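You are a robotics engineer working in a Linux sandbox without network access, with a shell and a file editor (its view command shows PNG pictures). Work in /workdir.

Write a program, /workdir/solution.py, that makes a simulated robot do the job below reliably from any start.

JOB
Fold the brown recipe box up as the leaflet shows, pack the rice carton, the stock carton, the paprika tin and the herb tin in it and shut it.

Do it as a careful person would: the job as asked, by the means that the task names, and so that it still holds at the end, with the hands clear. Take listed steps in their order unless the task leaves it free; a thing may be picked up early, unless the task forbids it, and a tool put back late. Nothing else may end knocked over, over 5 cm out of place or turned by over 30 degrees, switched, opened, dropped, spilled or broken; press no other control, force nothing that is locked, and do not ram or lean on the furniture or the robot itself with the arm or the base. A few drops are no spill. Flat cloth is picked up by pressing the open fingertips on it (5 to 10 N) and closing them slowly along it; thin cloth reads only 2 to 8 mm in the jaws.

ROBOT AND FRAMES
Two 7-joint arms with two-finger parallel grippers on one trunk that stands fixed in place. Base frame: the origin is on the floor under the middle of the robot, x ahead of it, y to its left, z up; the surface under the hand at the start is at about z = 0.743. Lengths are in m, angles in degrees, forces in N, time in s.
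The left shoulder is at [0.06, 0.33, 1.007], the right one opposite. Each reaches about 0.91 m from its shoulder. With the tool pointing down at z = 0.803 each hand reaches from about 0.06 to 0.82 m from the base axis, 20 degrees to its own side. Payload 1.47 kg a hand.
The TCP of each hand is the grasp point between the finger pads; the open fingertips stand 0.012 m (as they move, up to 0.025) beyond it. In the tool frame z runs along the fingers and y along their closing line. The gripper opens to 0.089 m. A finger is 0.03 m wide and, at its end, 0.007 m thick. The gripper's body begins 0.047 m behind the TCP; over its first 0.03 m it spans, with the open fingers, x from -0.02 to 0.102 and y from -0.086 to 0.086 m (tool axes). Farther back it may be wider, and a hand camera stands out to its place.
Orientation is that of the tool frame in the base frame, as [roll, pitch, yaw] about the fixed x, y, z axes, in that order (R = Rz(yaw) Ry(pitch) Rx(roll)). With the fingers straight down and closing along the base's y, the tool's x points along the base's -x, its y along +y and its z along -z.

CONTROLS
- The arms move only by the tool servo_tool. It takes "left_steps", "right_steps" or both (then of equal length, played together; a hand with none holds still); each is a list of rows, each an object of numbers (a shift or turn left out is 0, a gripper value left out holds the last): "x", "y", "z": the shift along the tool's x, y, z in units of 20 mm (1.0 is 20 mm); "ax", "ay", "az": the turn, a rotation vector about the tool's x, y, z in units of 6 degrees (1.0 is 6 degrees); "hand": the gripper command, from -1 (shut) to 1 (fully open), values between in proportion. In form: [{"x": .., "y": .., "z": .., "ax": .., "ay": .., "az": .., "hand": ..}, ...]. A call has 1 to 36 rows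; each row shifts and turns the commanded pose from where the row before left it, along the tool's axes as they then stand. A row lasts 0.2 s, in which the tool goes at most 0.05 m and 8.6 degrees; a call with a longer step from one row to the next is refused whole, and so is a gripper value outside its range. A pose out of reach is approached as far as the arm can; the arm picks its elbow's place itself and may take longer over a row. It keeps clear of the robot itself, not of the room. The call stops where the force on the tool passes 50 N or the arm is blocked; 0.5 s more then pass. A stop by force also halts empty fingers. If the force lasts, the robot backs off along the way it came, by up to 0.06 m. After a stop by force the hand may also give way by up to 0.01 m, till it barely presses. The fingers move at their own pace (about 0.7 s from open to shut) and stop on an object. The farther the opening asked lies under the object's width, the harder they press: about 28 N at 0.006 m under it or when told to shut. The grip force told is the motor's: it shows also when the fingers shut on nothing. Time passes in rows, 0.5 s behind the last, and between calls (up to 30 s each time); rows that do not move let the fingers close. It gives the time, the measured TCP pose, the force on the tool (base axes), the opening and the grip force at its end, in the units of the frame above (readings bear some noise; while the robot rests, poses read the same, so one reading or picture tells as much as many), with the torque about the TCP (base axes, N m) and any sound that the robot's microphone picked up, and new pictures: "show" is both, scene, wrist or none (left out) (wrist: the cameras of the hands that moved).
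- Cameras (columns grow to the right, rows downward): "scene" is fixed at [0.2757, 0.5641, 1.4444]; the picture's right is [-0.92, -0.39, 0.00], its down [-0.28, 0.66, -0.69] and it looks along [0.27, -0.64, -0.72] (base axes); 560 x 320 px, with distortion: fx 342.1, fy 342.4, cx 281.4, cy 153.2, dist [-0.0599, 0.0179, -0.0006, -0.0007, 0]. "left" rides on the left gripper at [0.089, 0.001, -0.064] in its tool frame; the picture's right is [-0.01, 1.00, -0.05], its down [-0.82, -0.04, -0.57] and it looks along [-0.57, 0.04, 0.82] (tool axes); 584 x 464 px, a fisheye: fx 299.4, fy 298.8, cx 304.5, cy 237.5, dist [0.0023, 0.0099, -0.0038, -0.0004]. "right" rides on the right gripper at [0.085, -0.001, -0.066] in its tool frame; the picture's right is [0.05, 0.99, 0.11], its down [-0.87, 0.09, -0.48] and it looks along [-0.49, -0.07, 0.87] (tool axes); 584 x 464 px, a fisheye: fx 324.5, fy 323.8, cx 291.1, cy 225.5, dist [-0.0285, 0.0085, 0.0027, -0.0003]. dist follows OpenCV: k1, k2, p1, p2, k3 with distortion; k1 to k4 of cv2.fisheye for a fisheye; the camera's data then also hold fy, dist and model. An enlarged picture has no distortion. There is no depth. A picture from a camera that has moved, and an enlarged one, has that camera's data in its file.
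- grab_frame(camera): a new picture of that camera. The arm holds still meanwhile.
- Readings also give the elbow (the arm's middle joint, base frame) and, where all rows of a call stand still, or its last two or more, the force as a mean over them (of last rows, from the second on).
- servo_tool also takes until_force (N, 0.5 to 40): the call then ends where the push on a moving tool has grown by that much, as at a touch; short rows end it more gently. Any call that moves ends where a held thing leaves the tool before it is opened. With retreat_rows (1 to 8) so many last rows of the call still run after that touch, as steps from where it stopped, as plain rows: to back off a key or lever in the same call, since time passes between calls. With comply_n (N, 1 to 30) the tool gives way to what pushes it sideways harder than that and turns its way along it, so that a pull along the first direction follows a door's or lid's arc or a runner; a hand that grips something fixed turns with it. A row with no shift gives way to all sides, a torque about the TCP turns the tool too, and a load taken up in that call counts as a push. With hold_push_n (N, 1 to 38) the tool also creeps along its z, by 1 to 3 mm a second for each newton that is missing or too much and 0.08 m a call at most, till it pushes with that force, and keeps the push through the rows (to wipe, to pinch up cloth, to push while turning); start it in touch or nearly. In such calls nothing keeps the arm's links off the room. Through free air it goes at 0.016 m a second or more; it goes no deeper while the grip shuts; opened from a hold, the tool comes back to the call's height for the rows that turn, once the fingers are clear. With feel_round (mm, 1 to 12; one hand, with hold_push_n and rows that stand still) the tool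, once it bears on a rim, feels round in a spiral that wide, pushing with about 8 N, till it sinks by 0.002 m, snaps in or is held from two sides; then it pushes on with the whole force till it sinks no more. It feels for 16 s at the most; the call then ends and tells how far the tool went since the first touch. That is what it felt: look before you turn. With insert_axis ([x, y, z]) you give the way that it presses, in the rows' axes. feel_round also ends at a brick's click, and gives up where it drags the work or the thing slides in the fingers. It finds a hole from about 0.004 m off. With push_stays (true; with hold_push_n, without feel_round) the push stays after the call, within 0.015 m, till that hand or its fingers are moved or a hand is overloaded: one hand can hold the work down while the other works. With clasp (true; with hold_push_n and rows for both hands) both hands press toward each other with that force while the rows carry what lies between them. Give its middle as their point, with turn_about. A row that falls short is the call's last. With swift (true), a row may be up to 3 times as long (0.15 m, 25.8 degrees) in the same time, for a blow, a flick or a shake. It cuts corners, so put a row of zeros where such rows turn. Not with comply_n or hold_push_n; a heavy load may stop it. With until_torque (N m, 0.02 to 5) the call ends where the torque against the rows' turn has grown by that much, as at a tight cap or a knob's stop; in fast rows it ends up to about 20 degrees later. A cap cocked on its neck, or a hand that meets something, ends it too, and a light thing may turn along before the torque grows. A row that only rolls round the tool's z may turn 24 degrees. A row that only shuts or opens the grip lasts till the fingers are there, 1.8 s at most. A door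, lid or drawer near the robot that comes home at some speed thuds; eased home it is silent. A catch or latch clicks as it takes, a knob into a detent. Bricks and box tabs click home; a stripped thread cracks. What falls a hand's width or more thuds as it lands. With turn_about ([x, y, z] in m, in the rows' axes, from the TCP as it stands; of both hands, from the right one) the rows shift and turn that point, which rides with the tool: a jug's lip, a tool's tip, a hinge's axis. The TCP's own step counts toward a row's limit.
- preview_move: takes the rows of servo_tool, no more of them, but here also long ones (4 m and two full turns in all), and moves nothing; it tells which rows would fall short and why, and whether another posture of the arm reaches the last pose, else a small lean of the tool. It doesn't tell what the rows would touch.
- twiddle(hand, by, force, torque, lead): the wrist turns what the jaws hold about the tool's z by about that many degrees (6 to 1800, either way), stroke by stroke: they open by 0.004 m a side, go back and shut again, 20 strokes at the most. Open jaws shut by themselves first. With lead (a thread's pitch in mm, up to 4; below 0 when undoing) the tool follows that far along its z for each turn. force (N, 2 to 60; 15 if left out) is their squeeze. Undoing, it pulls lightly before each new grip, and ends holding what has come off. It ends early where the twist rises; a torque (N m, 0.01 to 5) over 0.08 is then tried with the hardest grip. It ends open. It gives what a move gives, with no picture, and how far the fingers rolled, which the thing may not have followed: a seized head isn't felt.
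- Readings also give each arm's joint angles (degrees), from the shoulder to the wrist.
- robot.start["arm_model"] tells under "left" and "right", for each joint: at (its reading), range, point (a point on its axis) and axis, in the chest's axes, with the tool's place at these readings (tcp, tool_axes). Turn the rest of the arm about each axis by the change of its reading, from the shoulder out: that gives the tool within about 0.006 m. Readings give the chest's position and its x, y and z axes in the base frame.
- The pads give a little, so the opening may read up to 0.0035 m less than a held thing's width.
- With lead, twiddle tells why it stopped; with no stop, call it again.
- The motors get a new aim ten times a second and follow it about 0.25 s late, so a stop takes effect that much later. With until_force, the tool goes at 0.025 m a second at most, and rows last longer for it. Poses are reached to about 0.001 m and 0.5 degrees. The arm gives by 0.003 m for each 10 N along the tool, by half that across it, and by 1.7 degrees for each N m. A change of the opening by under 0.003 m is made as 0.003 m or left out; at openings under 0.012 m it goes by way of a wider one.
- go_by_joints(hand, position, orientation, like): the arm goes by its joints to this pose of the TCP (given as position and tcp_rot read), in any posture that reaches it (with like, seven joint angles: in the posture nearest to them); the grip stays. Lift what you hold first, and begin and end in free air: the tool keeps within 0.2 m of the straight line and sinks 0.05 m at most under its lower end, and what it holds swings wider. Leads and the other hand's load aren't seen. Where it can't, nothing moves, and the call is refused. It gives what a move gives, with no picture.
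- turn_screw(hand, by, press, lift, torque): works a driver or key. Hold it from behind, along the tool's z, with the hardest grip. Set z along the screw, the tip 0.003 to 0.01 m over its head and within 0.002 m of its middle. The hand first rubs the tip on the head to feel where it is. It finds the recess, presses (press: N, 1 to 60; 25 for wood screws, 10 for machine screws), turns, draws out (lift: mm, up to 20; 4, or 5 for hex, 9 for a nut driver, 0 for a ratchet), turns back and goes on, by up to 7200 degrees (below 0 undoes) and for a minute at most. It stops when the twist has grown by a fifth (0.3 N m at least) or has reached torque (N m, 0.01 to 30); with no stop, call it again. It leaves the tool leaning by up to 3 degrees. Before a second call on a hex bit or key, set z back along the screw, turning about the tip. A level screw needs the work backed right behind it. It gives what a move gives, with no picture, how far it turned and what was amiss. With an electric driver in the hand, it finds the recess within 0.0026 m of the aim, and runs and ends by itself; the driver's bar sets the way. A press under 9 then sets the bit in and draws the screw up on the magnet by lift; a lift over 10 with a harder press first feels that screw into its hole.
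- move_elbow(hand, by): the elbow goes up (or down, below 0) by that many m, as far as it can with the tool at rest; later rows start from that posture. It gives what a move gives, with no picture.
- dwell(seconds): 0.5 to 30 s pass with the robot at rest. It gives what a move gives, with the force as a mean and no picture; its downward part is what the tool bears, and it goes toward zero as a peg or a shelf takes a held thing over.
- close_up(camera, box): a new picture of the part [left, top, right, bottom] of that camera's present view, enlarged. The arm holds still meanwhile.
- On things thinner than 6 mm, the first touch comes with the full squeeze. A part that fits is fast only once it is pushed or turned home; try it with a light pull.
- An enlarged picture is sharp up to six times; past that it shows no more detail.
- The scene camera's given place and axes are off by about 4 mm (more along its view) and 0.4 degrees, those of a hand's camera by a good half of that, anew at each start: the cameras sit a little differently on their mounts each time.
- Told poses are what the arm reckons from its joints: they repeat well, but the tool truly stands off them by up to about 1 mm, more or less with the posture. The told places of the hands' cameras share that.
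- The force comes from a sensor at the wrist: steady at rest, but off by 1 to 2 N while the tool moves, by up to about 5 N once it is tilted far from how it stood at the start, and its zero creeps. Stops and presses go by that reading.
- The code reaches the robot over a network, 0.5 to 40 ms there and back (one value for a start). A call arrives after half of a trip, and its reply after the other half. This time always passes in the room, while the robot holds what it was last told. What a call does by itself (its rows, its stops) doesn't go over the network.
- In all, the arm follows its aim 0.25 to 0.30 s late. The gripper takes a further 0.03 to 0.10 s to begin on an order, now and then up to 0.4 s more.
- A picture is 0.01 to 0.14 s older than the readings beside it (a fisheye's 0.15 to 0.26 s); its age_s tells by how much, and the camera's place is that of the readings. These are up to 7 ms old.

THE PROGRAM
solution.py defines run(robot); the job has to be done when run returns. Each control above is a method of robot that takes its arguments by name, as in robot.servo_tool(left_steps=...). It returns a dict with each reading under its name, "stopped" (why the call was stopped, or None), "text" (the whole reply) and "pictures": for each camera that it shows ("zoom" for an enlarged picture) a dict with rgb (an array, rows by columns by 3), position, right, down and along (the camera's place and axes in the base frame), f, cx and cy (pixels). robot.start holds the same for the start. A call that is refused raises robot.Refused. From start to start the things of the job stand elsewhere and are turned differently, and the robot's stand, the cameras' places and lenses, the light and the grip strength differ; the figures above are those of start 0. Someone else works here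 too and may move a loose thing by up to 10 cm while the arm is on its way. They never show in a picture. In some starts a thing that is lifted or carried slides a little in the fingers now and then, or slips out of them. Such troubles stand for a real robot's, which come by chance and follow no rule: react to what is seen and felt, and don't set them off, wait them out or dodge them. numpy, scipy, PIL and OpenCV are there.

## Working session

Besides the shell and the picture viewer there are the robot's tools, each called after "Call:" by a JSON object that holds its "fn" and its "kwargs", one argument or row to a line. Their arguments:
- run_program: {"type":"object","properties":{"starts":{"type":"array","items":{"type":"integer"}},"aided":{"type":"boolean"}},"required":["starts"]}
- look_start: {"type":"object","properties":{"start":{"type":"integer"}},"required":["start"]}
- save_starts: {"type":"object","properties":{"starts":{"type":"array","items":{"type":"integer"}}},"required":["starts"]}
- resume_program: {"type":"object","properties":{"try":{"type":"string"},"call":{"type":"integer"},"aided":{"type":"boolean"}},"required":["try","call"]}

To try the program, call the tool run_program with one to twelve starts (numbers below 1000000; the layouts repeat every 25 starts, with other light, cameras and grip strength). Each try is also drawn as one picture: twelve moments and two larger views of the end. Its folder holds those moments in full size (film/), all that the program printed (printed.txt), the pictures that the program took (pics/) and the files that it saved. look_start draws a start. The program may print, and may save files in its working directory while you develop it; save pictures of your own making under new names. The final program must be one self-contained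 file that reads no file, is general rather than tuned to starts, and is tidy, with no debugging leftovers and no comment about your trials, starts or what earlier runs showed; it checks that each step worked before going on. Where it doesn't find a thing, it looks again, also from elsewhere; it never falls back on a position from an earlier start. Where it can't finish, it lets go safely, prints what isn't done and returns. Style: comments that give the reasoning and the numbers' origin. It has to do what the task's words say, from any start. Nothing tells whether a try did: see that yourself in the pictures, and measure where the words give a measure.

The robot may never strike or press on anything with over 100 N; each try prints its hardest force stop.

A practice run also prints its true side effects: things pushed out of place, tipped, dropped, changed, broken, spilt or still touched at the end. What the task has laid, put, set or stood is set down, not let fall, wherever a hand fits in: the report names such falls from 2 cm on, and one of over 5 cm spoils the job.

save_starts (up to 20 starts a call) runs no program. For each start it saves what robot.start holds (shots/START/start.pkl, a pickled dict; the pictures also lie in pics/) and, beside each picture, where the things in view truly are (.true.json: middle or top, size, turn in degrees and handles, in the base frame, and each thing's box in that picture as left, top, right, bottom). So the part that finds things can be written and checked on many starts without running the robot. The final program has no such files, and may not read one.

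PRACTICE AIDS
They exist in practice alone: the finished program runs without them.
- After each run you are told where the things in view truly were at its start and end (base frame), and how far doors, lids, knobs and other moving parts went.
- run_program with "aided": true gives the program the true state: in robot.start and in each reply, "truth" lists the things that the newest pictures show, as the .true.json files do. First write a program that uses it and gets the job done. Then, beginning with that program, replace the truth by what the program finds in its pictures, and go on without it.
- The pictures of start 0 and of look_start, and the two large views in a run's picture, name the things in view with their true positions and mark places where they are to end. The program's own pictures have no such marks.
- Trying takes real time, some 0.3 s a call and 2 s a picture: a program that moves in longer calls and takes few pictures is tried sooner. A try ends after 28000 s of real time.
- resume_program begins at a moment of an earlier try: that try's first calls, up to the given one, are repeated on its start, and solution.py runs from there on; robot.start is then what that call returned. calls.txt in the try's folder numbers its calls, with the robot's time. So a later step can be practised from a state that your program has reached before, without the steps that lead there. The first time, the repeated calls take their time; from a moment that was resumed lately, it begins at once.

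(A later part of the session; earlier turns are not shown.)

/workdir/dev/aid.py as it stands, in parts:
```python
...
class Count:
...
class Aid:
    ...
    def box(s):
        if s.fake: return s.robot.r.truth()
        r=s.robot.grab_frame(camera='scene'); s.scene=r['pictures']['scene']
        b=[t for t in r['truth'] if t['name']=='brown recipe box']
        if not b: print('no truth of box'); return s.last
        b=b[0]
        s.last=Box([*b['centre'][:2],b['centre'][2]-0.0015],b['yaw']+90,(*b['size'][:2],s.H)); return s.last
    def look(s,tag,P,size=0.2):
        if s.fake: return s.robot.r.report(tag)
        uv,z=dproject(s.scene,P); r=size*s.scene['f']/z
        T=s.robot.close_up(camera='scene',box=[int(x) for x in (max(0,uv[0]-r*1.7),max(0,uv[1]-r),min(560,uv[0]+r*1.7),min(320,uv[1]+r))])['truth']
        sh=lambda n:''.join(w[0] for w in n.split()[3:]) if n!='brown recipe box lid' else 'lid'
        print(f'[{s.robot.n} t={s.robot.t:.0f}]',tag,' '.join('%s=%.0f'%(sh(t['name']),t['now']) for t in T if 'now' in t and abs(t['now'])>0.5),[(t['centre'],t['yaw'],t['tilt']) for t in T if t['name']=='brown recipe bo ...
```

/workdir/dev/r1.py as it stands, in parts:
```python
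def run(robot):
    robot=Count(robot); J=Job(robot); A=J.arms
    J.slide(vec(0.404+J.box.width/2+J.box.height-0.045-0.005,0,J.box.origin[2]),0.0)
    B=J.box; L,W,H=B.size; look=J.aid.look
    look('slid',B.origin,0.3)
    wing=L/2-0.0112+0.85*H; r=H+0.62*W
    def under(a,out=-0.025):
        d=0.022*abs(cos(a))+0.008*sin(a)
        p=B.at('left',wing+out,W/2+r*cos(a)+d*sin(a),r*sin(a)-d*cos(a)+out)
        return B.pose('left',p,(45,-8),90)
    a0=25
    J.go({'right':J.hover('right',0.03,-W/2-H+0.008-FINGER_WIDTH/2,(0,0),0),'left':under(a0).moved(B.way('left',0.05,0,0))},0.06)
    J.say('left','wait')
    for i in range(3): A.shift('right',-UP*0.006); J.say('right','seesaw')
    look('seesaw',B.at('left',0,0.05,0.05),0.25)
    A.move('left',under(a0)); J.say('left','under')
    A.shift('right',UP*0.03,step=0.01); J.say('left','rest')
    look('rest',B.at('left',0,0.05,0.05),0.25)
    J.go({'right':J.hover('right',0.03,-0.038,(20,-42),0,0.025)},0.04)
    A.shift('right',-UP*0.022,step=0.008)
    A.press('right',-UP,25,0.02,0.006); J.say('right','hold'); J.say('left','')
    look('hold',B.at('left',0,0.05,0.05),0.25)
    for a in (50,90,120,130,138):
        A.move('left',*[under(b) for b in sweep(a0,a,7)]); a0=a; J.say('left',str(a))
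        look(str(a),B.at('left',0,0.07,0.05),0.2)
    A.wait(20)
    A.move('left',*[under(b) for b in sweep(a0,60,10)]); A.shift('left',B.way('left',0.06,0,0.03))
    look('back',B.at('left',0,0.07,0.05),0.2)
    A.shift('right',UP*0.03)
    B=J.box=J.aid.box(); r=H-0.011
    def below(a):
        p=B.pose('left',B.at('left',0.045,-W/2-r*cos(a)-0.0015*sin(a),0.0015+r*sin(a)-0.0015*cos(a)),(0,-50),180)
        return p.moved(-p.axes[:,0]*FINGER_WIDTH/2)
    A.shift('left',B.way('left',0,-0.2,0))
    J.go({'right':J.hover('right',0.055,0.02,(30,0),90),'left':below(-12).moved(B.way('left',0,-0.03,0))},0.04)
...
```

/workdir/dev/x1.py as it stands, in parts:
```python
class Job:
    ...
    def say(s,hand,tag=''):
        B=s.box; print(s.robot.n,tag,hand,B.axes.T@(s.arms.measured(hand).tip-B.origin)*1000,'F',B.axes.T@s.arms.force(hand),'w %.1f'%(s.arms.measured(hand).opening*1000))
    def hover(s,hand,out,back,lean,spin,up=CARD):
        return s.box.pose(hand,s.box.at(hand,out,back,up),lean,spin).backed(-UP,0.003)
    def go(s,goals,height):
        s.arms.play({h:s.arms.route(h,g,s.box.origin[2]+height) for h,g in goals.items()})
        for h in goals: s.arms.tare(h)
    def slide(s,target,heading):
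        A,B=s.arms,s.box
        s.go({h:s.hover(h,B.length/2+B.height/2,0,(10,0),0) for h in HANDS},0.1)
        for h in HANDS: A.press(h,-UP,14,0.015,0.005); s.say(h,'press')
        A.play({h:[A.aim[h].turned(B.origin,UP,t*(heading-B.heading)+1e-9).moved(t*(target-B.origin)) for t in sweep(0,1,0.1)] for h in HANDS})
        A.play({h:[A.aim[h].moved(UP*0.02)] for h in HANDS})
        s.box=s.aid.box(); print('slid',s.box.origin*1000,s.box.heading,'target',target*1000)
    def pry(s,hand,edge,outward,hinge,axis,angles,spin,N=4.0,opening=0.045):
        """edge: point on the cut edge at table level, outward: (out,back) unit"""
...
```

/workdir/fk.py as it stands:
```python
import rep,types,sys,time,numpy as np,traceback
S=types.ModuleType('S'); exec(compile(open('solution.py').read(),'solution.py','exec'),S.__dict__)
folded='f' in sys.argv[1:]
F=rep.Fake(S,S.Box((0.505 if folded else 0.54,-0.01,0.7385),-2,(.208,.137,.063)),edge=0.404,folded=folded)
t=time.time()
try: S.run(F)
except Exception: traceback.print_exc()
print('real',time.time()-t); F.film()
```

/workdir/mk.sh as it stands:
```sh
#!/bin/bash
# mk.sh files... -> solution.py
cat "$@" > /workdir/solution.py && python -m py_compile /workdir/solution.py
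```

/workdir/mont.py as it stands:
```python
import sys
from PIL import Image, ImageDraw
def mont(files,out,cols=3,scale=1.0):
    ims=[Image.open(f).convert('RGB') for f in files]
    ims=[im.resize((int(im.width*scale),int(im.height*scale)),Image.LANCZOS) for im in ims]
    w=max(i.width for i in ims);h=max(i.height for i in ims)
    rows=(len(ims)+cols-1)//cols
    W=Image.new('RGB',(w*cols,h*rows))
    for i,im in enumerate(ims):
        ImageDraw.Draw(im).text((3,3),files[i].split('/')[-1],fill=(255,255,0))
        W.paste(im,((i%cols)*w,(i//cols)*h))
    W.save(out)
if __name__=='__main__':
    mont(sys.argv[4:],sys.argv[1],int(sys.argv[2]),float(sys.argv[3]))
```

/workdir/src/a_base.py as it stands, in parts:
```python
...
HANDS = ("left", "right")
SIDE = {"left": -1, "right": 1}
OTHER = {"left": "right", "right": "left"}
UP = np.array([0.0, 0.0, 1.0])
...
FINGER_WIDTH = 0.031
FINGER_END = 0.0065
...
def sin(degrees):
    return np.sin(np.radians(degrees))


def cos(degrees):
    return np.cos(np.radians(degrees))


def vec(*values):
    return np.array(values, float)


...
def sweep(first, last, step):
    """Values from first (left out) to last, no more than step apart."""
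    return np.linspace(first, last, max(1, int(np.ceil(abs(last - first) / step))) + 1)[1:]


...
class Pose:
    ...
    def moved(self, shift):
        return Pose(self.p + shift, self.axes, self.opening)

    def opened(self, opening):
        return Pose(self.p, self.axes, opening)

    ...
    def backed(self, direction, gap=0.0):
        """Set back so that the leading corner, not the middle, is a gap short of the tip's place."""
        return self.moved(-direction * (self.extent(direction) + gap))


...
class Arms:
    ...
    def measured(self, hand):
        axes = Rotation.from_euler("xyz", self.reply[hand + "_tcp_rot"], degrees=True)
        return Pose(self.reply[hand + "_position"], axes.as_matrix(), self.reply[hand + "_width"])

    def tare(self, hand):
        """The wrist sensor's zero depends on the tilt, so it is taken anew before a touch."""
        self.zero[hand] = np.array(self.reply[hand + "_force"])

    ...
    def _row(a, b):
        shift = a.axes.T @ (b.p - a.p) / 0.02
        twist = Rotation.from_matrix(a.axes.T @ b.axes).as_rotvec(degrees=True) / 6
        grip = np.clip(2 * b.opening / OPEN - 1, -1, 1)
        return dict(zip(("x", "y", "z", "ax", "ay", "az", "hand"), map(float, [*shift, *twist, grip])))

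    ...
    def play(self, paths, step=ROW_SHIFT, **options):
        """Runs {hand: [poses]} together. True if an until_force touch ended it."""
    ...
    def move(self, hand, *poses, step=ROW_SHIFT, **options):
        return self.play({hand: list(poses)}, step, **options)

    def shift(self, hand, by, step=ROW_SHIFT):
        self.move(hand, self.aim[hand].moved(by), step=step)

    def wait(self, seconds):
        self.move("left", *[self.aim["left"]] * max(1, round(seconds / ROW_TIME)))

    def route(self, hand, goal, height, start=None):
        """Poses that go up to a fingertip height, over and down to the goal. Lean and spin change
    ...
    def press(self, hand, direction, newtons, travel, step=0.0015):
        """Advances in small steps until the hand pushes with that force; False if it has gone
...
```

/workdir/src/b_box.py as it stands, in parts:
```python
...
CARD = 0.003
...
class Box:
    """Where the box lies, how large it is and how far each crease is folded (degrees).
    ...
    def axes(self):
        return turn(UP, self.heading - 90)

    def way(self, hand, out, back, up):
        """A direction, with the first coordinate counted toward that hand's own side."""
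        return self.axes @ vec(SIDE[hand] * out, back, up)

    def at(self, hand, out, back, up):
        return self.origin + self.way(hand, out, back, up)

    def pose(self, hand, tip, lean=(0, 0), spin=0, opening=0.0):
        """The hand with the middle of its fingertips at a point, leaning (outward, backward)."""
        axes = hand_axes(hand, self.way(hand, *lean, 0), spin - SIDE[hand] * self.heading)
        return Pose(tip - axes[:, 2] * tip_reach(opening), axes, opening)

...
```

```bash
cd /workdir && python - <<'E'
s=open('dev/r1.py').read()
s=s.replace("(20,-42)","(20,-46)").replace("(50,90,120,130,138)","(50,90,120,127,133)")
s=s.replace("""        p=B.pose('left',B.at('left',0.045,-W/2-r*cos(a)-0.0015*sin(a),0.0015+r*sin(a)-0.0015*cos(a)),(0,-50),180)
        return p.moved(-p.axes[:,0]*FINGER_WIDTH/2)
""","""        p=B.pose('left',B.at('left',0.045,-W/2-r*cos(a)-0.0015*sin(a),0.0015+r*sin(a)-0.0015*cos(a)),(0,-50),0)
        return p.moved(p.axes[:,0]*FINGER_WIDTH/2)
""")
open('dev/r1.py','w').write(s)
E
./mk.sh src/a_base.py src/b_box.py dev/aid.py dev/x1.py dev/r1.py; python fk.py 2>&1 | cut -c1-220 | tail -14
```

```text
    touch R.pad/floor:19.8 L.pad/lw:1.9 | near 
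[back] t=45 [486.4  -1.3] -0.1 tilt0 back=69
    touch R.pad/floor:20.7 L.pad/lw:2.5 | near L.body/lw:6 L.link/lw:0 R.mic/lid:7 R.mic/tuck:7
34 hold right [54.6 20.1 10.3] F [-0.6  0.1 22.4] w 0.0
35  left [ -45.  -129.   -22.7] F [-0.3  0.  -0.1] w 0.0
36 30 left [ -44.9 -125.    12.9] F [ 0.4 -1.8 -2.7] w 0.0
37 90 left [-45.3 -81.6  42.2] F [-0.9 -4.3  2.5] w 0.0
38 120 left [-44.7 -54.5  37.5] F [ 0.4 -2.4  4.5] w 0.0
39 128 left [-44.7 -48.   33.9] F [-1.7 -4.5 -0.4] w 0.0
[front] t=58 [489.2   0.1] -1.5 tilt0 front=122 back=67
    touch R.pad/floor:35.7 L.pad/front:6.7 | near R.kn/front:7
[done] t=80 [498.7   3.3] -7.2 tilt0 front=63 back=67
    touch R.pad/floor:24.3 L.pad/front:6.6 | near R.kn/front:7
real 16.918866634368896
```

Call:
{"fn": "run_program", "kwargs": {
  "starts": [24],
  "aided": true
}}

```text
start 24: the program crashed; ended at 66 s after 45 calls; force stops 0; side effects: the hand isn't clear of gift box; picture: runs/017_start24/film.png
truly, at the start (base frame, m): brown recipe box middle [0.54, -0.01, 0.74], turned -92.0 degrees; rice carton middle [0.478, 0.331, 0.754], turned -102.0 degrees; brown recipe box inside top [0.544, -0.01, 0.742], turned -92.0 degrees; stock carton middle [0.523, -0.268, 0.751], turned -84.0 degrees; paprika tin middle [0.677, 0.293, 0.753], turned -62.0 degrees; herb tin middle [0.773, -0.233, 0.753], turned -84.0 degrees; brown recipe box right front ear middle [0.437, -0.138, 0.74], turned to -0.0 degrees (shut 90.0, open 0.0); brown recipe box right outer wall middle [0.536, -0.146, 0.74], turned to 0.0 degrees (shut 90.0, open 0.0); brown recipe box right wall top middle [0.534, -0.181, 0.74], turned to 0.0 degrees (shut 90.0, open 0.0); brown recipe box front wall middle [0.44, -0.006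, 0.74], turned to 0.0 degrees (shut 90.0, open 0.0); brown recipe box right inner wall middle [0.533, -0.215, 0.74], turned to 0.0 degrees (shut 90.0, open 0.0); brown recipe box right back ear middle [0.634, -0.144, 0.74], turned to 0.0 degrees (shut 90.0, open 0.0); brown recipe box left front ear middle [0.445, 0.125, 0.74], turned to -0.0 degrees (shut 90.0, open 0.0); brown recipe box back wall middle [0.64, -0.013, 0.74], turned to -0.0 degrees (shut 90.0, open 0.0); brown recipe box left inner wall middle [0.546, 0.196, 0.74], turned to 0.0 degrees (shut 90.0, open 0.0); brown recipe box left wall top middle [0.545, 0.161, 0.74], turned to 0.0 degrees (shut 90.0, open 0.0)
truly, at the end (base frame, m): brown recipe box middle [0.493, -0.004, 0.74], turned -91.0 degrees; rice carton middle [0.478, 0.331, 0.754], turned -102.0 degrees; brown recipe box inside top [0.497, -0.004, 0.742], turned -91.0 degrees; stock carton middle [0.521, -0.269, 0.751], turned -83.0 degrees; paprika tin middle [0.677, 0.293, 0.753], turned -62.0 degrees; herb tin middle [0.773, -0.233, 0.753], turned -84.0 degrees; brown recipe box right outer wall middle [0.49, -0.14, 0.741], turned to 0.6 degrees (shut 90.0, open 0.0); brown recipe box right back ear middle [0.573, -0.137, 0.767], turned to 0.0 degrees (shut 90.0, open 0.0); brown recipe box back wall middle [0.577, -0.006, 0.768], turned to 60.2 degrees (shut 90.0, open 0.0); brown recipe box front wall middle [0.393, -0.002, 0.741], turned to 1.3 degrees (shut 90.0, open 0.0); brown recipe box right wall top middle [0.489, -0.175, 0.741], turned to 0.1 degrees (shut 90.0, open 0.0); brown recipe box left front ear middle [0.397, 0.13, 0.741], turned to -0.0 degrees (shut 90.0, open 0.0); brown recipe box right front ear middle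 [0.391, -0.133, 0.742], turned to 1.3 degrees (shut 90.0, open 0.0); brown recipe box right inner wall middle [0.488, -0.209, 0.741], turned to 0.0 degrees (shut 90.0, open 0.0); brown recipe box right lid wing middle [0.623, -0.124, 0.855], turned to 0.0 degrees (shut 90.0, open 0.0); brown recipe box lid middle [0.625, -0.007, 0.854], turned to 0.8 degrees (shut 90.0, open 0.0)
truly, parts that move: brown recipe box right front ear turns from 90 (shut) to 0 (open) degrees: -0 at the start, -0 to 1.5 on the way, 1.3 at the end; brown recipe box right outer wall turns from 90 (shut) to 0 (open) degrees: 0 at the start, 0 to 0.8 on the way, 0.6 at the end; brown recipe box right wall top turns from 90 (shut) to 0 (open) degrees: 0 at the start, 0 to 0.1 on the way, 0.1 at the end; brown recipe box front wall turns from 90 (shut) to 0 (open) degrees: 0 at the start, -5.5 to 5.3 on the way, 1.3 at the end; brown recipe box right inner wall turns from 90 (shut) to 0 (open) degrees: 0 at the start, 0 to 0 on the way, 0 at the end; brown recipe box right back ear turns from 90 (shut) to 0 (open) degrees: 0 at the start, 0 to 0 on the way, 0 at the end; brown recipe box left front ear turns from 90 (shut) to 0 (open) degrees: -0 at the start, -0 to -0 on the way, -0 at the end; brown recipe box back wall turns from 90 (shut) to 0 (open) degrees: -0 at the start, -1.2 to 113.9 on the way, 60.2 at the end
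  30.1 -139.5    0.8] F [ 1.2 -1.3  4.2] w 0.0
14 seesaw right [  29.9 -138.9   -4.8] F [ 1.3 -1.1  4. ] w 0.0
15 seesaw right [  30.  -138.5  -10.6] F [ 1.  -0.4  4. ] w 0.0
[16 t=17] seesaw fw=-4 [([0.484, -0.001, 0.782], -90.0, 24)]
17 under left [-121.2  212.2   16. ] F [-0.1  0.   0. ] w 0.0
18 rest left [-121.5  212.3   16.2] F [-0.1  0.2  0. ] w 0.0
[19 t=19] rest llw=3 fw=-1 rfe=2 [([0.492, -0.004, 0.758], -91.0, 9)]
24 hold right [ 29.4 -36.1  14. ] F [ 5.9 -4.9 23. ] w 0.0
24  left [-122.1  212.3   16.3] F [-0.8  0.  -2. ] w 0.0
[25 t=25] hold llw=14 fw=1 rfe=1 row=1 lid=6 bw=12 [([0.494, -0.004, 0.74], -91.0, 0)]
26 50 left [-122.3  179.1   74.8] F [-0.8  1.3 -1.9] w 0.0
[27 t=27] 50 llw=43 fw=1 rfe=1 row=1 lid=9 bw=25 [([0.494, -0.004, 0.74], -91.0, 0)]
28 90 left [-121.8   75.8  122.9] F [-1.5  1.6 -1.1] w 0.0
[29 t=29] 90 llw=52 fw=1 rfe=1 row=1 bw=74 lid=7 [([0.494, -0.004, 0.74], -91.0, 0)]
30 120 left [-121.6    9.9  112.1] F [-1.6  2.1 -0.5] w 0.0
[31 t=30] 120 llw=59 fw=1 rfe=1 row=1 bw=102 lid=7 [([0.494, -0.004, 0.74], -91.0, 0)]
32 127 left [-121.7   -5.   105.2] F [-1.7  1.6  0.3] w 0.0
[33 t=31] 127 llw=60 fw=1 rfe=1 bw=108 row=1 lid=6 [([0.494, -0.004, 0.74], -91.0, 0)]
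34 133 left [-121.7  -17.2   97.6] F [-1.5  1.7 -0.3] w 0.0
[35 t=32] 133 llw=61 fw=1 rfe=1 bw=114 lid=6 row=1 [([0.494, -0.004, 0.74], -91.0, 0)]
[41 t=57] back fw=1 llw=35 rfe=1 row=1 bw=60 [([0.495, -0.003, 0.74], -91.0, 0)]
   # 45 ["left hand out of reach, approached as far as the arm can: row 17 (row 17: the arm would meet the robot's body; short by 0.006 m and 0.0 degrees)"] []
Traceback (most recent call last):
  File "solution.py", line 403, in run
    J.go({'right':J.hover('right',0.055,0.02,(30,0),90),'left':below(-12).moved(B.way('left',0,-0.03,0))},0.04)
    ~~~~^^^^^^^^^^^^^^^^^^^^^^^^^^^^^^^^^^^^^^^^^^^^^^^^^^^^^^^^^^^^^^^^^^^^^^^^^^^^^^^^^^^^^^^^^^^^^^^^^^^^^^^
  File "solution.py", line 346, in go
    s.arms.play({h:s.arms.route(h,g,s.box.origin[2]+height) for h,g in goals.items()})
    ~~~~~~~~~~~^^^^^^^^^^^^^^^^^^^^^^^^^^^^^^^^^^^^^^^^^^^^^^^^^^^^^^^^^^^^^^^^^^^^^^^
  File "solution.py", line 175, in play
    raise Trouble(stopped or f"the {short[0]} hand fell short of its aim")
<run_path>.Trouble: the left hand fell short of its aim
```

```bash
cd /workdir && head -8 runs/017_start24/printed.txt; P=runs/017_start24/pics; python mont.py v/a.png 3 0.6 $P/016_zoom.png $P/025_zoom.png $P/027_zoom.png $P/029_zoom.png $P/035_zoom.png $P/041_zoom.png
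```

```text
5 press left [-134.9    1.     3. ] F [-0.3 -4.6 13.2] w 0.0
7 press right [135.1   0.    3.3] F [ 2.  -5.4 12. ] w 0.0
slid [495.   -1.  738.5] 0.0 target [485.5   0.  738.5]
[11 t=11] slid  [([0.495, -0.001, 0.74], -90.0, 0)]
12 wait left [-172.   212.    15.9] F [0. 0. 0.] w 0.0
13 seesaw right [  30.1 -139.5    0.8] F [ 1.2 -1.3  4.2] w 0.0
14 seesaw right [  29.9 -138.9   -4.8] F [ 1.3 -1.1  4. ] w 0.0
15 seesaw right [  30.  -138.5  -10.6] F [ 1.  -0.4  4. ] w 0.0Traceback (most recent call last):
  File "/workdir/mont.py", line 14, in <module>
    mont(sys.argv[4:],sys.argv[1],int(sys.argv[2]),float(sys.argv[3]))
    ~~~~^^^^^^^^^^^^^^^^^^^^^^^^^^^^^^^^^^^^^^^^^^^^^^^^^^^^^^^^^^^^^^
  File "/workdir/mont.py", line 4, in mont
    ims=[Image.open(f).convert('RGB') for f in files]
         ~~~~~~~~~~^^^
    fp = builtins.open(filename, "rb")
FileNotFoundError: [Errno 2] No such file or directory: 'runs/017_start24/pics/016_zoom.png'
```

View /workdir/v/a.png

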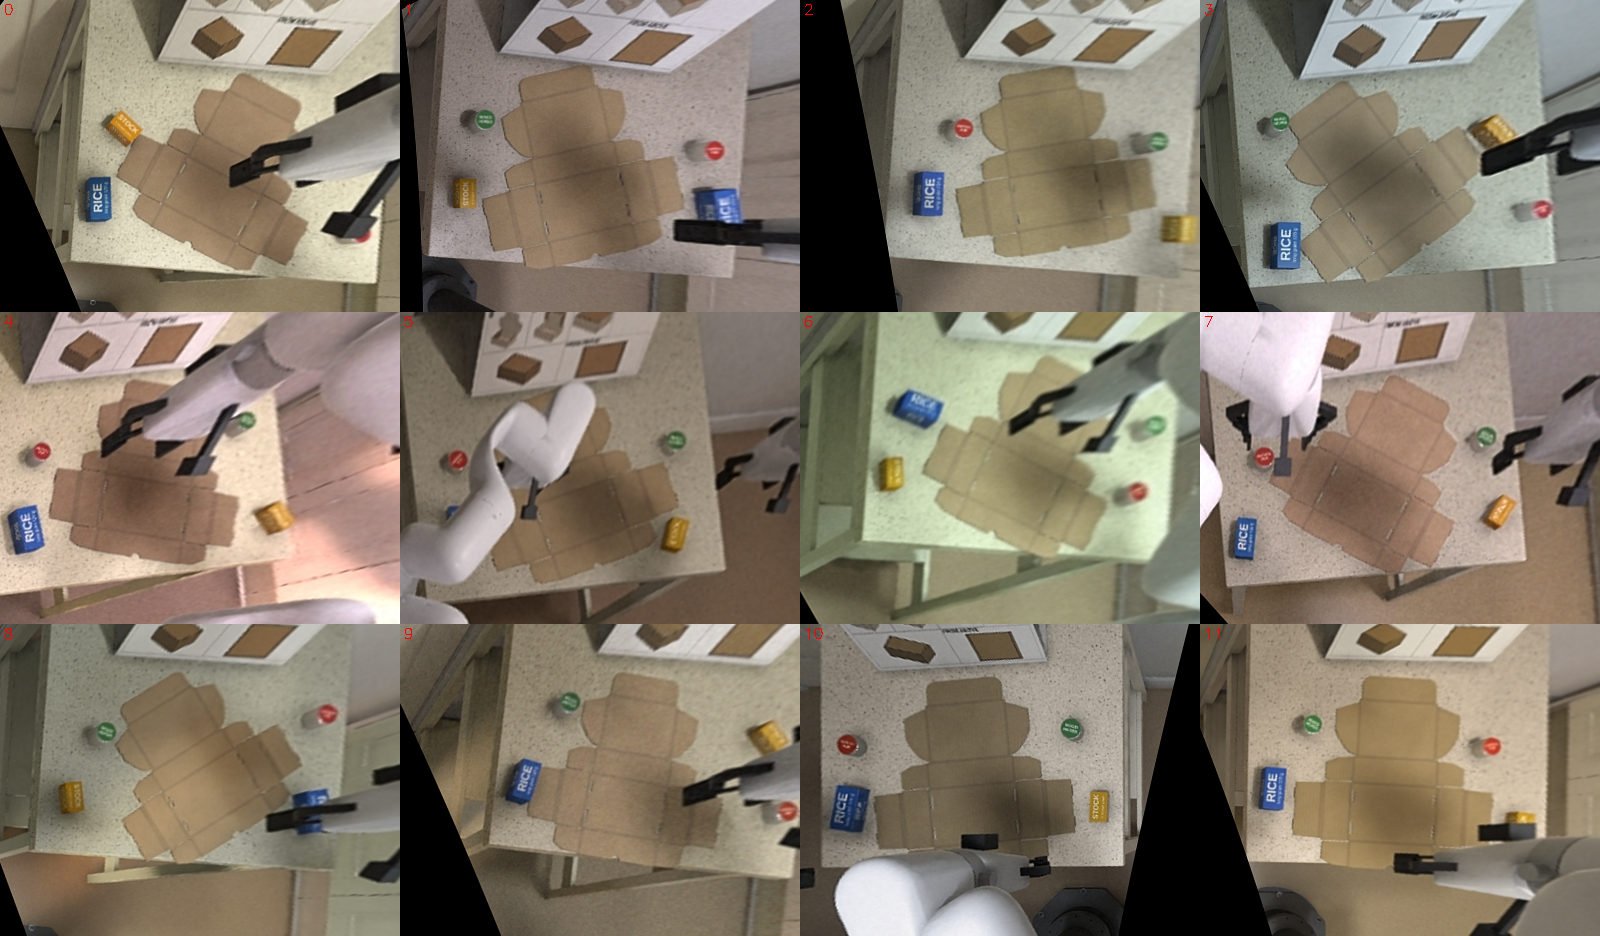

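```bash
cd /workdir && cat > z.sh <<'E'
#!/bin/bash
# z.sh cols scale idx... : montage of the last run's zoom pictures (1-based index), or pattern via PAT
R=${RUN:-$(ls -d runs/* | tail -1)}; c=$1; s=$2; shift 2; rm -f v/a.png
F=($(ls $R/pics/*${PAT:-zoom}.png)); L=(); if [ $# = 0 ]; then L=("${F[@]}"); else for i in "$@"; do L+=("${F[$((i-1))]}"); done; fi
python mont.py v/a.png $c $s "${L[@]}"
E
chmod +x z.sh; ./z.sh 3 0.7 2 4 5 6 9 10; ls runs/017_start24/pics | grep png; head -12 runs/017_start24/calls.txt | cut -c1-150
```

```text
000_left.png
000_right.png
000_scene.png
001_scene.png
012_scene.png
013_zoom.png
019_zoom.png
022_zoom.png
029_zoom.png
031_zoom.png
034_zoom.png
036_zoom.png
038_zoom.png
040_zoom.png
049_zoom.png
051_scene.png
1 0.0 s grab_frame
2 3.2 s servo_tool
3 4.0 s servo_tool
4 4.8 s servo_tool
5 5.5 s servo_tool
6 6.3 s servo_tool
7 7.0 s servo_tool
8 9.8 s servo_tool
9 10.7 s servo_tool
10 10.7 s grab_frame
11 10.8 s close_up
12 14.7 s servo_tool
```

View /workdir/v/a.png

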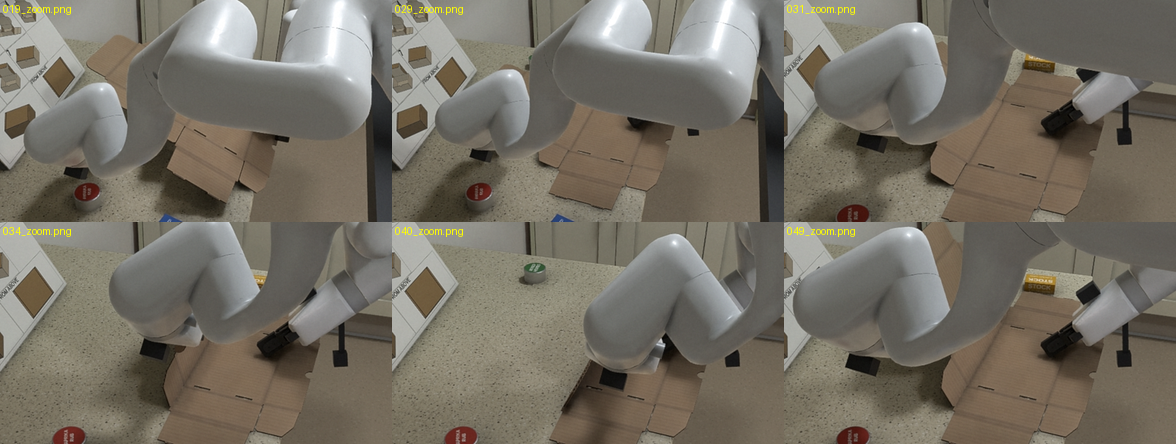

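```bash
cd /workdir && python - <<'E'
s=open('dev/r1.py').read()
s=s.replace("""    def under(a,out=-0.025):
        d=0.022*abs(cos(a))+0.008*sin(a)
        p=B.at('left',wing+out,W/2+r*cos(a)+d*sin(a),r*sin(a)-d*cos(a)+out)
        return B.pose('left',p,(45,-8),90)
    a0=25""","""    def under(a,out=-0.04):
        p=B.pose('left',B.at('left',wing+out,W/2+r*cos(a),r*sin(a)),(72,0),90)
        return p.backed(B.way('left',0,-sin(a),cos(a)))
    a0=28""").replace("B.way('left',0.05,0,0))},0.06)","B.way('left',0.06,0,0))},0.06)")
s=s.replace("J.hover('right',0.03,-0.038,(20,-46),0,0.025)},0.04)","J.hover('right',0.03,-0.038,(20,-46),40,0.025)},0.04)").replace("(50,90,120,127,133)","(90,120,130,136)")
s=s.replace("""(0,-50),0)
        return p.moved(p.axes[:,0]*FINGER_WIDTH/2)""","""(0,-40),180)
        return p.moved(-p.axes[:,0]*FINGER_WIDTH/2)""").replace("(30,0),90)","(30,0),0)").replace("below(-12)","below(-20)").replace("a0=-12","a0=-20")
s=s.replace("    J.slide(","""    if not J.aid.fake:
      for x,w,lean,spin in ((.25,-.02,(0,-40),180),(.22,-.02,(0,-40),180),(.25,-.02,(20,-35),180),(.25,-.02,(0,-28),0),(.34,.012,(20,-46),0),(.34,.012,(20,-46),40),(.24,-.012,(0,0),0),(.30,.03,(0,-15),90),(.30,.03,(40,-30),0),(.74,.06,(72,0),90)):
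        b=Box((x,0,.7385),0,J.box.size); P=[A.aim['left']]+A.route('left',b.pose('left',b.at('left',.04 if x<.7 else .11,0,w),lean,spin),.8)
        print(x,w,lean,spin,robot.preview_move(left_steps=[A._row(a,b) for a,b in zip(P,P[1:])])['text'][:170].replace('\\n',' '))
    J.slide(""",1)
open('dev/r1.py','w').write(s)
E
./mk.sh src/a_base.py src/b_box.py dev/aid.py dev/x1.py dev/r1.py; python fk.py 2>&1 | cut -c1-220 | grep -A1 '^\['
```

```text
[slid] t=7 [488.6  -0.8] -0.0 tilt0 
    touch L.pad/lo:17.8 R.pad/ro:19.9 | near 
--
[seesaw] t=12 [483.5  -0.8] -0.1 tilt15 front=-5 back=-2
    touch R.pad/front:2.6 | near 
--
[rest] t=14 [483.3  -3. ] -0.9 tilt14 rfe=2
    touch R.pad/front:2.4 L.pad/lw:0.3 | near L.link/lw:0
--
[hold] t=19 [486.6  -3.1] -1.2 tilt0 back=24 lid=7 lw=8
    touch L.pad/lw:3.2 R.pad/floor:23.9 | near L.link/lw:0 R.kn/front:5
--
[90] t=21 [486.9  -3.3] -1.4 tilt1 back=89 lid=5
    touch R.pad/floor:24.9 L.pad/lw:5.1 L.link/lw:4.7 | near L.link/lw:-0 R.kn/front:5
--
[120] t=22 [486.8  -3.3] -1.4 tilt0 back=116 lid=8 lw=3
    touch R.pad/floor:24.3 L.pad/lw:3.8 L.link/lw:2.6 | near L.link/lw:2 R.kn/front:5
--
[130] t=23 [486.8  -3.3] -1.4 tilt0 back=126 lid=7 lw=2
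    touch R.pad/floor:23.4 L.pad/lw:1.7 | near L.link/lw:6 R.kn/front:5
--
[136] t=23 [486.7  -3.3] -1.4 tilt0 back=132 lid=7 lw=2
    touch R.pad/floor:23.4 L.pad/lw:1.5 | near L.link/lw:8 R.kn/front:5
[back] t=46 [486.7  -3.2] -1.3 tilt0 back=70
    touch R.pad/floor:24.3 L.pad/lw:2.4 L.link/lw:1.3 | near L.link/lw:-0 R.kn/front:5
--
[front] t=59 [488.7  -2.3] -2.4 tilt0 front=123 back=68
    touch R.pad/floor:23.2 L.pad/front:8.0 | near R.cam/rfe:7
[done] t=81 [493.3  -0.8] -5.0 tilt0 front=66 back=68
    touch R.pad/floor:21.3 L.pad/front:6.3 | near R.cam/rfe:7
```

Call:
{"fn": "run_program", "kwargs": {
  "starts": [24],
  "aided": true
}}

```text
start 24: the program ran to its end; ended at 99 s after 68 calls; force stops 0; side effects: gift box is still touched; picture: runs/018_start24/film.png
truly, at the start (base frame, m): brown recipe box middle [0.54, -0.01, 0.74], turned -92.0 degrees; rice carton middle [0.478, 0.331, 0.754], turned -102.0 degrees; brown recipe box inside top [0.544, -0.01, 0.742], turned -92.0 degrees; stock carton middle [0.523, -0.268, 0.751], turned -84.0 degrees; paprika tin middle [0.677, 0.293, 0.753], turned -62.0 degrees; herb tin middle [0.773, -0.233, 0.753], turned -84.0 degrees; brown recipe box right front ear middle [0.437, -0.138, 0.74], turned to -0.0 degrees (shut 90.0, open 0.0); brown recipe box right outer wall middle [0.536, -0.146, 0.74], turned to 0.0 degrees (shut 90.0, open 0.0); brown recipe box right wall top middle [0.534, -0.181, 0.74], turned to 0.0 degrees (shut 90.0, open 0.0); brown recipe box front wall middle [0.44, -0.006, 0.74], turned to 0.0 degrees (shut 90.0, open 0.0); brown recipe box right inner wall middle [0.533, -0.215, 0.74], turned to 0.0 degrees (shut 90.0, open 0.0); brown recipe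 box right back ear middle [0.634, -0.144, 0.74], turned to 0.0 degrees (shut 90.0, open 0.0); brown recipe box left front ear middle [0.445, 0.125, 0.74], turned to -0.0 degrees (shut 90.0, open 0.0); brown recipe box back wall middle [0.64, -0.013, 0.74], turned to -0.0 degrees (shut 90.0, open 0.0); brown recipe box left inner wall middle [0.546, 0.196, 0.74], turned to 0.0 degrees (shut 90.0, open 0.0); brown recipe box left wall top middle [0.545, 0.161, 0.74], turned to 0.0 degrees (shut 90.0, open 0.0)
truly, at the end (base frame, m): brown recipe box middle [0.498, 0.0, 0.74], turned -93.0 degrees; rice carton middle [0.478, 0.331, 0.754], turned -102.0 degrees; brown recipe box inside top [0.502, 0.0, 0.742], turned -93.0 degrees; stock carton middle [0.522, -0.269, 0.751], turned -83.0 degrees; paprika tin middle [0.677, 0.293, 0.753], turned -62.0 degrees; herb tin middle [0.773, -0.233, 0.753], turned -84.0 degrees; brown recipe box front wall middle [0.419, 0.005, 0.77], turned to 71.6 degrees (shut 90.0, open 0.0); brown recipe box right outer wall middle [0.49, -0.136, 0.74], turned to 0.1 degrees (shut 90.0, open 0.0); brown recipe box right back ear middle [0.567, -0.135, 0.769], turned to -0.1 degrees (shut 90.0, open 0.0); brown recipe box back wall middle [0.575, -0.004, 0.771], turned to 74.0 degrees (shut 90.0, open 0.0); brown recipe box right wall top middle [0.488, -0.171, 0.74], turned to 0.1 degrees (shut 90.0, open 0.0); brown recipe box left front ear middle [0.427, 0.136, 0.769], turned to 0.0 degrees (shut 90.0, open 0.0); brown recipe box right front ear middle [0.413, -0.127, 0.769], turned to 1.2 degrees (shut 90.0, open 0.0); brown recipe box right inner wall middle [0.486, -0.205, 0.74], turned to 0.0 degrees (shut 90.0, open 0.0); brown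 recipe box right lid wing middle [0.594, -0.122, 0.867], turned to 0.0 degrees (shut 90.0, open 0.0); brown recipe box lid middle [0.601, -0.006, 0.866], turned to 1.1 degrees (shut 90.0, open 0.0)
truly, parts that move: brown recipe box right front ear turns from 90 (shut) to 0 (open) degrees: -0 at the start, -0 to 2.3 on the way, 1.2 at the end; brown recipe box right outer wall turns from 90 (shut) to 0 (open) degrees: 0 at the start, 0 to 1.3 on the way, 0.1 at the end; brown recipe box right wall top turns from 90 (shut) to 0 (open) degrees: 0 at the start, 0 to 0.1 on the way, 0.1 at the end; brown recipe box front wall turns from 90 (shut) to 0 (open) degrees: 0 at the start, -5 to 121.3 on the way, 71.6 at the end; brown recipe box right inner wall turns from 90 (shut) to 0 (open) degrees: 0 at the start, 0 to 0 on the way, 0 at the end; brown recipe box right back ear turns from 90 (shut) to 0 (open) degrees: 0 at the start, -0.1 to 0 on the way, -0.1 at the end; brown recipe box left front ear turns from 90 (shut) to 0 (open) degrees: -0 at the start, -0 to -0 on the way, 0 at the end; brown recipe box back wall turns from 90 (shut) to 0 (open) degrees: -0 at the start, -1.4 to 132.7 on the way, 74 at the end
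2 (0, -40) 180 every row is in reach
0.22 -0.02 (0, -40) 180 every row is in reach
0.25 -0.02 (20, -35) 180 every row is in reach
0.25 -0.02 (0, -28) 0 every row is in reach
0.34 0.012 (20, -46) 0 every row is in reach
0.34 0.012 (20, -46) 40 every row is in reach
0.24 -0.012 (0, 0) 0 every row is in reach
0.3 0.03 (0, -15) 90 every row is in reach
0.3 0.03 (40, -30) 0 every row is in reach
0.74 0.06 (72, 0) 90 every row is in reach
15 press left [-135.2    0.9    3. ] F [-0.4 -4.4 13.4] w 0.0
18 press right [135.1   0.4   3.2] F [ 2.6 -5.7 13.9] w 0.0
slid [495.    0.  738.5] 0.0 target [485.5   0.  738.5]
[22 t=12] slid  [([0.495, 0.0, 0.74], -90.0, 0)]
23 wait left [-166.1  206.    55. ] F [0. 0. 0.] w 0.0
24 seesaw right [  29.5 -139.     1.4] F [ 1.1 -1.5  4.1] w 0.0
25 seesaw right [  29.7 -138.6   -4.5] F [ 1.2 -0.3  4.3] w 0.0
26 seesaw right [  29.7 -139.   -11.2] F [ 0.4 -0.2  3.9] w 0.0
[27 t=18] seesaw fw=-5 [([0.484, -0.001, 0.782], -90.0, 24)]
28 under left [-106.3  206.4   54.7] F [-0.2  0.   0. ] w 0.0
29 rest left [-106.   206.1   55.1] F [ 0.   0.  -0.5] w 0.0
[30 t=21] rest llw=3 fw=-1 rfe=2 [([0.49, -0.001, 0.767], -90.0, 13)]
35 hold right [ 29.1 -34.8  11.1] F [ 6.8 -3.2 22.6] w 0.0
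35  left [-106.1  205.8   54.7] F [-1.  -0.1 -2.5] w 0.0
[36 t=27] hold llw=16 fw=4 rfe=1 row=1 lid=8 bw=15 [([0.494, -0.002, 0.745], -91.0, 4)]
37 90 left [-105.9   74.7  148.7] F [-0.5  1.5  0.8] w 0.0
[38 t=30] 90 llw=7 fw=1 rfe=1 row=1 bw=88 lid=8 [([0.495, -0.002, 0.74], -92.0, 0)]
39 120 left [-106.2    5.9  135.3] F [-0.1  1.3  0.5] w 0.0
[40 t=31] 120 llw=6 fw=1 rfe=1 lid=8 bw=116 row=1 low=1 [([0.495, -0.002, 0.74], -92.0, 0)]
41 130 left [-106.   -16.3  123. ] F [-0.2  1.4  0.4] w 0.0
[42 t=32] 130 llw=6 fw=1 lid=8 bw=126 rfe=1 [([0.495, -0.002, 0.74], -92.0, 0)]
43 136 left [-105.6  -27.7  114.3] F [-0.2  1.2  0.2] w 0.0
[44 t=33] 136 llw=6 fw=1 lid=7 bw=132 rfe=1 [([0.495, -0.002, 0.74], -92.0, 0)]
[50 t=59] back fw=1 llw=3 rfe=1 bw=75 [([0.495, -0.002, 0.74], -92.0, 0)]
57 hold right [54.4 20.4  3.9] F [ 4.4 -5.6 21. ] w 0.0
58  left [ -44.9 -129.9  -26.9] F [ 0.3 -0.4 -0.1] w 0.0
59 30 left [ -45.9 -127.6   16.3] F [-1.  -2.9 -3.7] w 0.0
60 90 left [-45.4 -83.5  46.1] F [-0.3 -4.3  0.8] w 0.0
61 120 left [-44.4 -56.3  41. ] F [ 0.4 -3.1  2.2] w 0.0
62 128 left [-44.1 -49.3  36.8] F [ 0.6 -2.1  3.1] w 0.0
[63 t=76] front fw=121 bw=74 rfe=1 [([0.498, 0.0, 0.74], -93.0, 0)]
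[68 t=99] done fw=72 bw=74 rfe=1 lid=1 [([0.498, 0.0, 0.74], -93.0, 0)]
```

```bash
cd /workdir && python - <<'E'
s=open('dev/r1.py').read()
i=s.index("    if not J.aid.fake:"); j=s.index("    J.slide(")
s=s[:i]+s[j:]
s=s.replace("def run(robot):\n    robot=Count(robot); J=Job(robot); A=J.arms","def walls(J):\n    A=J.arms")
open('dev/r1.py','w').write(s)
E
cat > dev/r2.py <<'E'
def ears(J,hand):
    A=J.arms; B=J.box=J.aid.box(); L,W,H=B.size; look=J.aid.look; other=OTHER[hand]
    def behind(t,a,wall=74,r=0.047,h=0.030):
        up=B.way(hand,0,t*cos(wall),sin(wall)); inward=B.way(hand,0,-t*sin(wall),cos(wall)); out=B.way(hand,1,0,0)
        p=B.at(hand,L/2-0.0035,t*W/2,CARD/2)+h*up+r*(out*cos(a)+inward*sin(a))
        return B.pose(hand,p,(48,-8*max(0,t)*np.clip(a/150,0,1)),0).backed(inward*cos(a)-out*sin(a),CARD/2)
    J.go({other:J.hover(other,0.06,0,(25,0),90),hand:behind(-1,-15)},0.10)
    A.press(other,-UP,18,0.02,0.006)
    for t in (-1,1):
        if t>0:
            p=behind(t,-15); o=B.way(hand,0.035,0,0.01)
            A.move(hand,behind(-1,60).moved(o*2),p.moved(o),p)
        A.move(hand,*[behind(t,a) for a in sweep(-15,150,15)]); J.say(hand,'150')
        for a in (160,168):
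            A.move(hand,behind(t,a)); J.say(hand,str(a))
        look('ear',B.at(hand,L/2,t*W/2,0.03),0.1)
        A.move(hand,*[behind(t,a) for a in sweep(168,60,25)])
    A.shift(hand,B.way(hand,0.04,0,0.03))
    look('ears',B.at(hand,L/2,0,0.03),0.12)
    A.shift(other,UP*0.1)
def grip_front(J,hand):
    A=J.arms; B=J.box; L,W,H=B.size
    p=B.pose(hand,B.at(hand,L/2-0.055,-W/2,H-0.03),(20,0),90,0.0)
    J.go({hand:p.moved(B.way(hand,0,-0.011,0)).opened(0.036)},0.1)
    A.move(hand,p.opened(0.012),step=0.003); A.move(hand,p); A.wait(0.4); J.say(hand,'pinch')
    A.press(hand,-UP,8,0.008,0.003); J.say(hand,'down')
def side(J,hand):
    A=J.arms; B=J.box=J.aid.box(); L,W,H=B.size; look=J.aid.look
    hinge=B.at(hand,L/2,0,CARD/2); axis=-SIDE[hand]*B.axes[:,1]
    J.pry(hand,B.at(hand,L/2+2*H+0.0057,0,0),(1,0),hinge,axis,(2,5,10,16,24,32,40,50,60,70,80),0,N=3.0,opening=0.05)
    look('pried',hinge+UP*0.04,0.12)
    A.shift(hand,UP*0.03)
    look('let go',hinge+UP*0.04,0.12)
    s=0.038; gap=0.05; o=B.way(hand,1,0,0)
    def rise(a):
        n=B.way(hand,-sin(a),0,cos(a))
        p=B.pose(hand,hinge+(H+0.007+s)*B.way(hand,cos(a),0,sin(a))-n*0.004,(np.clip(80-a,0,40),0),0,gap)
        y=p.axes[:,1]*np.sign(p.axes[:,1]@o)
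        return p.moved(y*(gap/2+FINGER_END))
    def over(a):
        b=min(90,a*0.8)
        q=hinge+UP*H+0.007*B.way(hand,-sin(b),0,cos(b))+s*B.way(hand,-sin(a),0,cos(a))+CARD/2*B.way(hand,cos(a),0,sin(a))
        q=q+o*FINGER_END*np.clip((90-a)/60,0,1.3)
        g=gap if a<90 else min(gap,(hinge-q)@o+CARD/2+np.interp(a,(90,120),(0.004,0.0)))
        return B.pose(hand,q+o*g/2,(0,0),0,g)
    A.move(hand,rise(30).moved(B.way(hand,0.04,0,0.09)),rise(30).moved(o*0.04),rise(30))
    A.tare(hand)
    A.move(hand,*[rise(a) for a in sweep(30,90,8)]); J.say(hand,'up'); look('up',hinge+UP*0.04,0.1)
    a0=0
    for a in (45,90,120,150,170,180):
        A.move(hand,*[over(b) for b in sweep(a0,a,8)]); a0=a; J.say(hand,str(a)); look(str(a),hinge+UP*0.04,0.1)
    A.move(hand,A.aim[hand].opened(0.0)); J.say(hand,'shut'); look('shut',hinge+UP*0.04,0.1)
    A.move(hand,A.aim[hand].opened(0.03)); A.shift(hand,UP*0.08); look('free',hinge+UP*0.04,0.1)
def unload(J):
    A=J.arms; A.play({h:[A.aim[h].moved(UP*0.02)] for h in HANDS}); A.aim={h:A.measured(h) for h in HANDS}
def run(robot):
    robot=Count(robot); J=Job(robot); A=J.arms
    if J.aid.fake: walls(J)
    A.shift('left',vec(-0.03,0,0)); unload(J)
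    ears(J,'left'); ears(J,'right')
    J.box=J.aid.box(); grip_front(J,'left'); side(J,'right')
E
./mk.sh src/a_base.py src/b_box.py dev/aid.py dev/x1.py dev/r1.py dev/r2.py; python fk.py 2>&1 | cut -c1-200 | sed -n '/^\[done/,$p'
```

```text
[done] t=81 [493.3  -0.8] -5.0 tilt0 front=66 back=68
    touch R.pad/floor:21.3 L.pad/front:6.3 | near R.cam/rfe:7
47 150 left [-67.8 -40.9  40.8] F [ 0.3  2.2 -2.7] w 0.0
48 160 left [-62.  -46.5  39.2] F [ 0.1  2.6 -2.5] w 0.0
49 168 left [-58.3 -51.2  37.9] F [ 0.   2.7 -2.4] w 0.0
[ear] t=93 [511.7 -51.6] -14.8 tilt0 front=39 back=69
    touch R.pad/floor:21.7 L.pad/lfe:31.7 L.pad/front:2.2 | near left/J7:-3
52 150 left [-66.9  42.4  40.2] F [ 1.   1.4 -3.1] w 0.0
53 160 left [-61.4  48.1  38.6] F [ 0.8  1.2 -3.2] w 0.0
54 168 left [-57.9  52.4  37.4] F [ 0.9  1.4 -3.2] w 0.0
[ear] t=99 [511.5 -50.4] -14.7 tilt0 front=66 back=69
    touch R.pad/floor:20.6 L.pad/front:1.5 | near left/J7:-2
[ears] t=101 [511.5 -50.2] -14.7 tilt0 front=66 back=69
    touch R.pad/floor:20.8 | near left/J7:1
61 150 right [ 67.5 -41.2  40.9] F [ 0.1  0.7 -1.7] w 0.0
62 160 right [ 61.9 -46.8  39.3] F [ 0.7  0.8 -1.4] w 0.0
63 168 right [ 58.2 -51.5  38. ] F [ 0.9  0.9 -1.3] w 0.0
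[ear] t=109 [544.7 -54.7] -13.0 tilt0 front=42 back=70
    touch R.pad/floor:20.4 L.pad/floor:20.8 R.pad/rfe:10.5 R.pad/front:2.1 | near left/J7:-3 right/J7:-4
66 150 right [66.9 42.4 40.2] F [ 0.2  0.3 -2.7] w 0.0
67 160 right [61.4 48.1 38.6] F [ 0.2  0.4 -2.6] w 0.0
68 168 right [57.8 52.4 37.4] F [ 0.1  0.4 -3. ] w 0.0
[ear] t=115 [546.4 -48.1] -10.4 tilt0 front=66 back=69
    touch L.pad/floor:22.2 R.pad/front:2.2 R.pad/rfe:1.5 R.pad/rbe:17.6 | near right/J7:-5
[ears] t=117 [546.3 -48.6] -10.5 tilt0 front=66 back=69
    touch L.pad/floor:20.4 | near right/J7:-5
75 pinch left [-49.  -68.5  33.4] F [-0.  -0.9  1.8] w 2.7
76 down left [-49.  -68.7  33. ] F [-0.1 -1.2  7.6] w 2.7
82 table right [216.7   0.    3.5] F [-0.5 -0.2  1.9] w 50.0
83 off right [216.7   0.    4.1] F [ 0.1  0.  -0.1] w 50.0
89 edge right [210.4   0.2   4. ] F [ 2.5  0.3 -0.1] w 50.1
90 pry 2 N=2.7 right [210.2   0.2   8.6] F [ 2.7  0.6 -0.1] w 50.1
91 pry 5 N=2.0 right [209.5   0.2  15.4] F [ 2.   0.5 -0.4] w 50.1
92 pry 10 N=-0.1 right [206.5   0.   26.8] F [-0.1 -0.1 -0.1] w 50.0
93 pry 16 N=-0.1 right [202.6   0.   40. ] F [-0.2 -0.1  0.2] w 50.0
94 pry 24 N=-0.2 right [195.5   0.   57. ] F [-0.3 -0.   0. ] w 50.0
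95 pry 32 N=0.1 right [186.3   0.   72.7] F [-0.1 -0.2  0.2] w 50.0
96 pry 40 N=-0.2 right [174.8   0.   87.1] F [-0.3 -0.2 -0.1] w 50.0
97 pry 50 N=0.1 right [158.1   0.  102.7] F [-0.1 -0.1  0.1] w 50.0
98 pry 60 N=-0.1 right [139.    0.  115.2] F [-0.2 -0.1 -0.1] w 50.0
99 pry 70 N=0.1 right [117.9   0.  124.2] F [ 0.  -0.2  0.1] w 50.0
100 pry 80 N=0.1 right [ 95.7  -0.  129.4] F [-0.2  0.1  0.1] w 50.0
[pried] t=137 [546.2 -47.5] -10.6 tilt0 front=90 back=68
    touch L.pad/floor:17.9 L.pad/front:57.4 R.pad/table:1.8 R.pad/ri:3.0 | near right/J7:-3 L.link/front:2
[let go] t=137 [546.2 -47.5] -10.6 tilt0 front=90 back=68
    touch L.pad/front:48.1 | near L.link/front:2
103 up right [139.5   0.  109.6] F [-0.3  0.   0.2] w 50.0
[up] t=141 [546.9 -47.3] -10.3 tilt0 front=89 back=69
    touch L.pad/front:51.0 | near right/J7:-4 L.link/front:2
104 45 right [103.9   0.   98.2] F [-0.2 -0.1  0.2] w 50.0
[45] t=143 [547.1 -47.4] -10.3 tilt0 front=89 back=69
    touch L.pad/front:48.4 | near L.link/front:2
105 90 right [84.3  0.  68.2] F [-0.3  0.1  0.2] w 50.0
[90] t=144 [547.  -47.3] -10.3 tilt0 front=89 back=69
    touch L.pad/front:54.1 | near L.link/front:2
106 120 right [84.4  0.  46.9] F [-0.2  0.   0.2] w 42.2
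[120] t=145 [547.1 -47.3] -10.3 tilt0 front=89 back=69
    touch L.pad/front:51.5 | near L.link/front:2
107 150 right [91.1  0.  32.4] F [-0.2 -0.2 -0. ] w 28.8
[150] t=146 [547.1 -47.4] -10.3 tilt0 front=89 back=68
    touch L.pad/front:53.8 | near L.link/front:2
108 170 right [97.2  0.  27.4] F [-0.4 -0.   0.2] w 16.6
[170] t=147 [547.1 -47.4] -10.3 tilt0 front=89 back=69
    touch L.pad/front:48.6 | near L.link/front:2
109 180 right [100.5   0.   26.6] F [-0.2 -0.   0.2] w 10.0
[180] t=148 [547.1 -47.4] -10.4 tilt0 front=89 back=68
    touch L.pad/front:48.6 | near L.link/front:2
110 shut right [100.5   0.   27.2] F [-0.1 -0.1  0.2] w 0.0
[shut] t=148 [547.  -47.5] -10.4 tilt0 front=89 back=68
    touch L.pad/front:48.1 | near L.link/front:2
[free] t=149 [547.  -47.4] -10.4 tilt0 front=89 back=69
    touch L.pad/front:49.2 | near L.link/front:2
real 34.628676414489746
```

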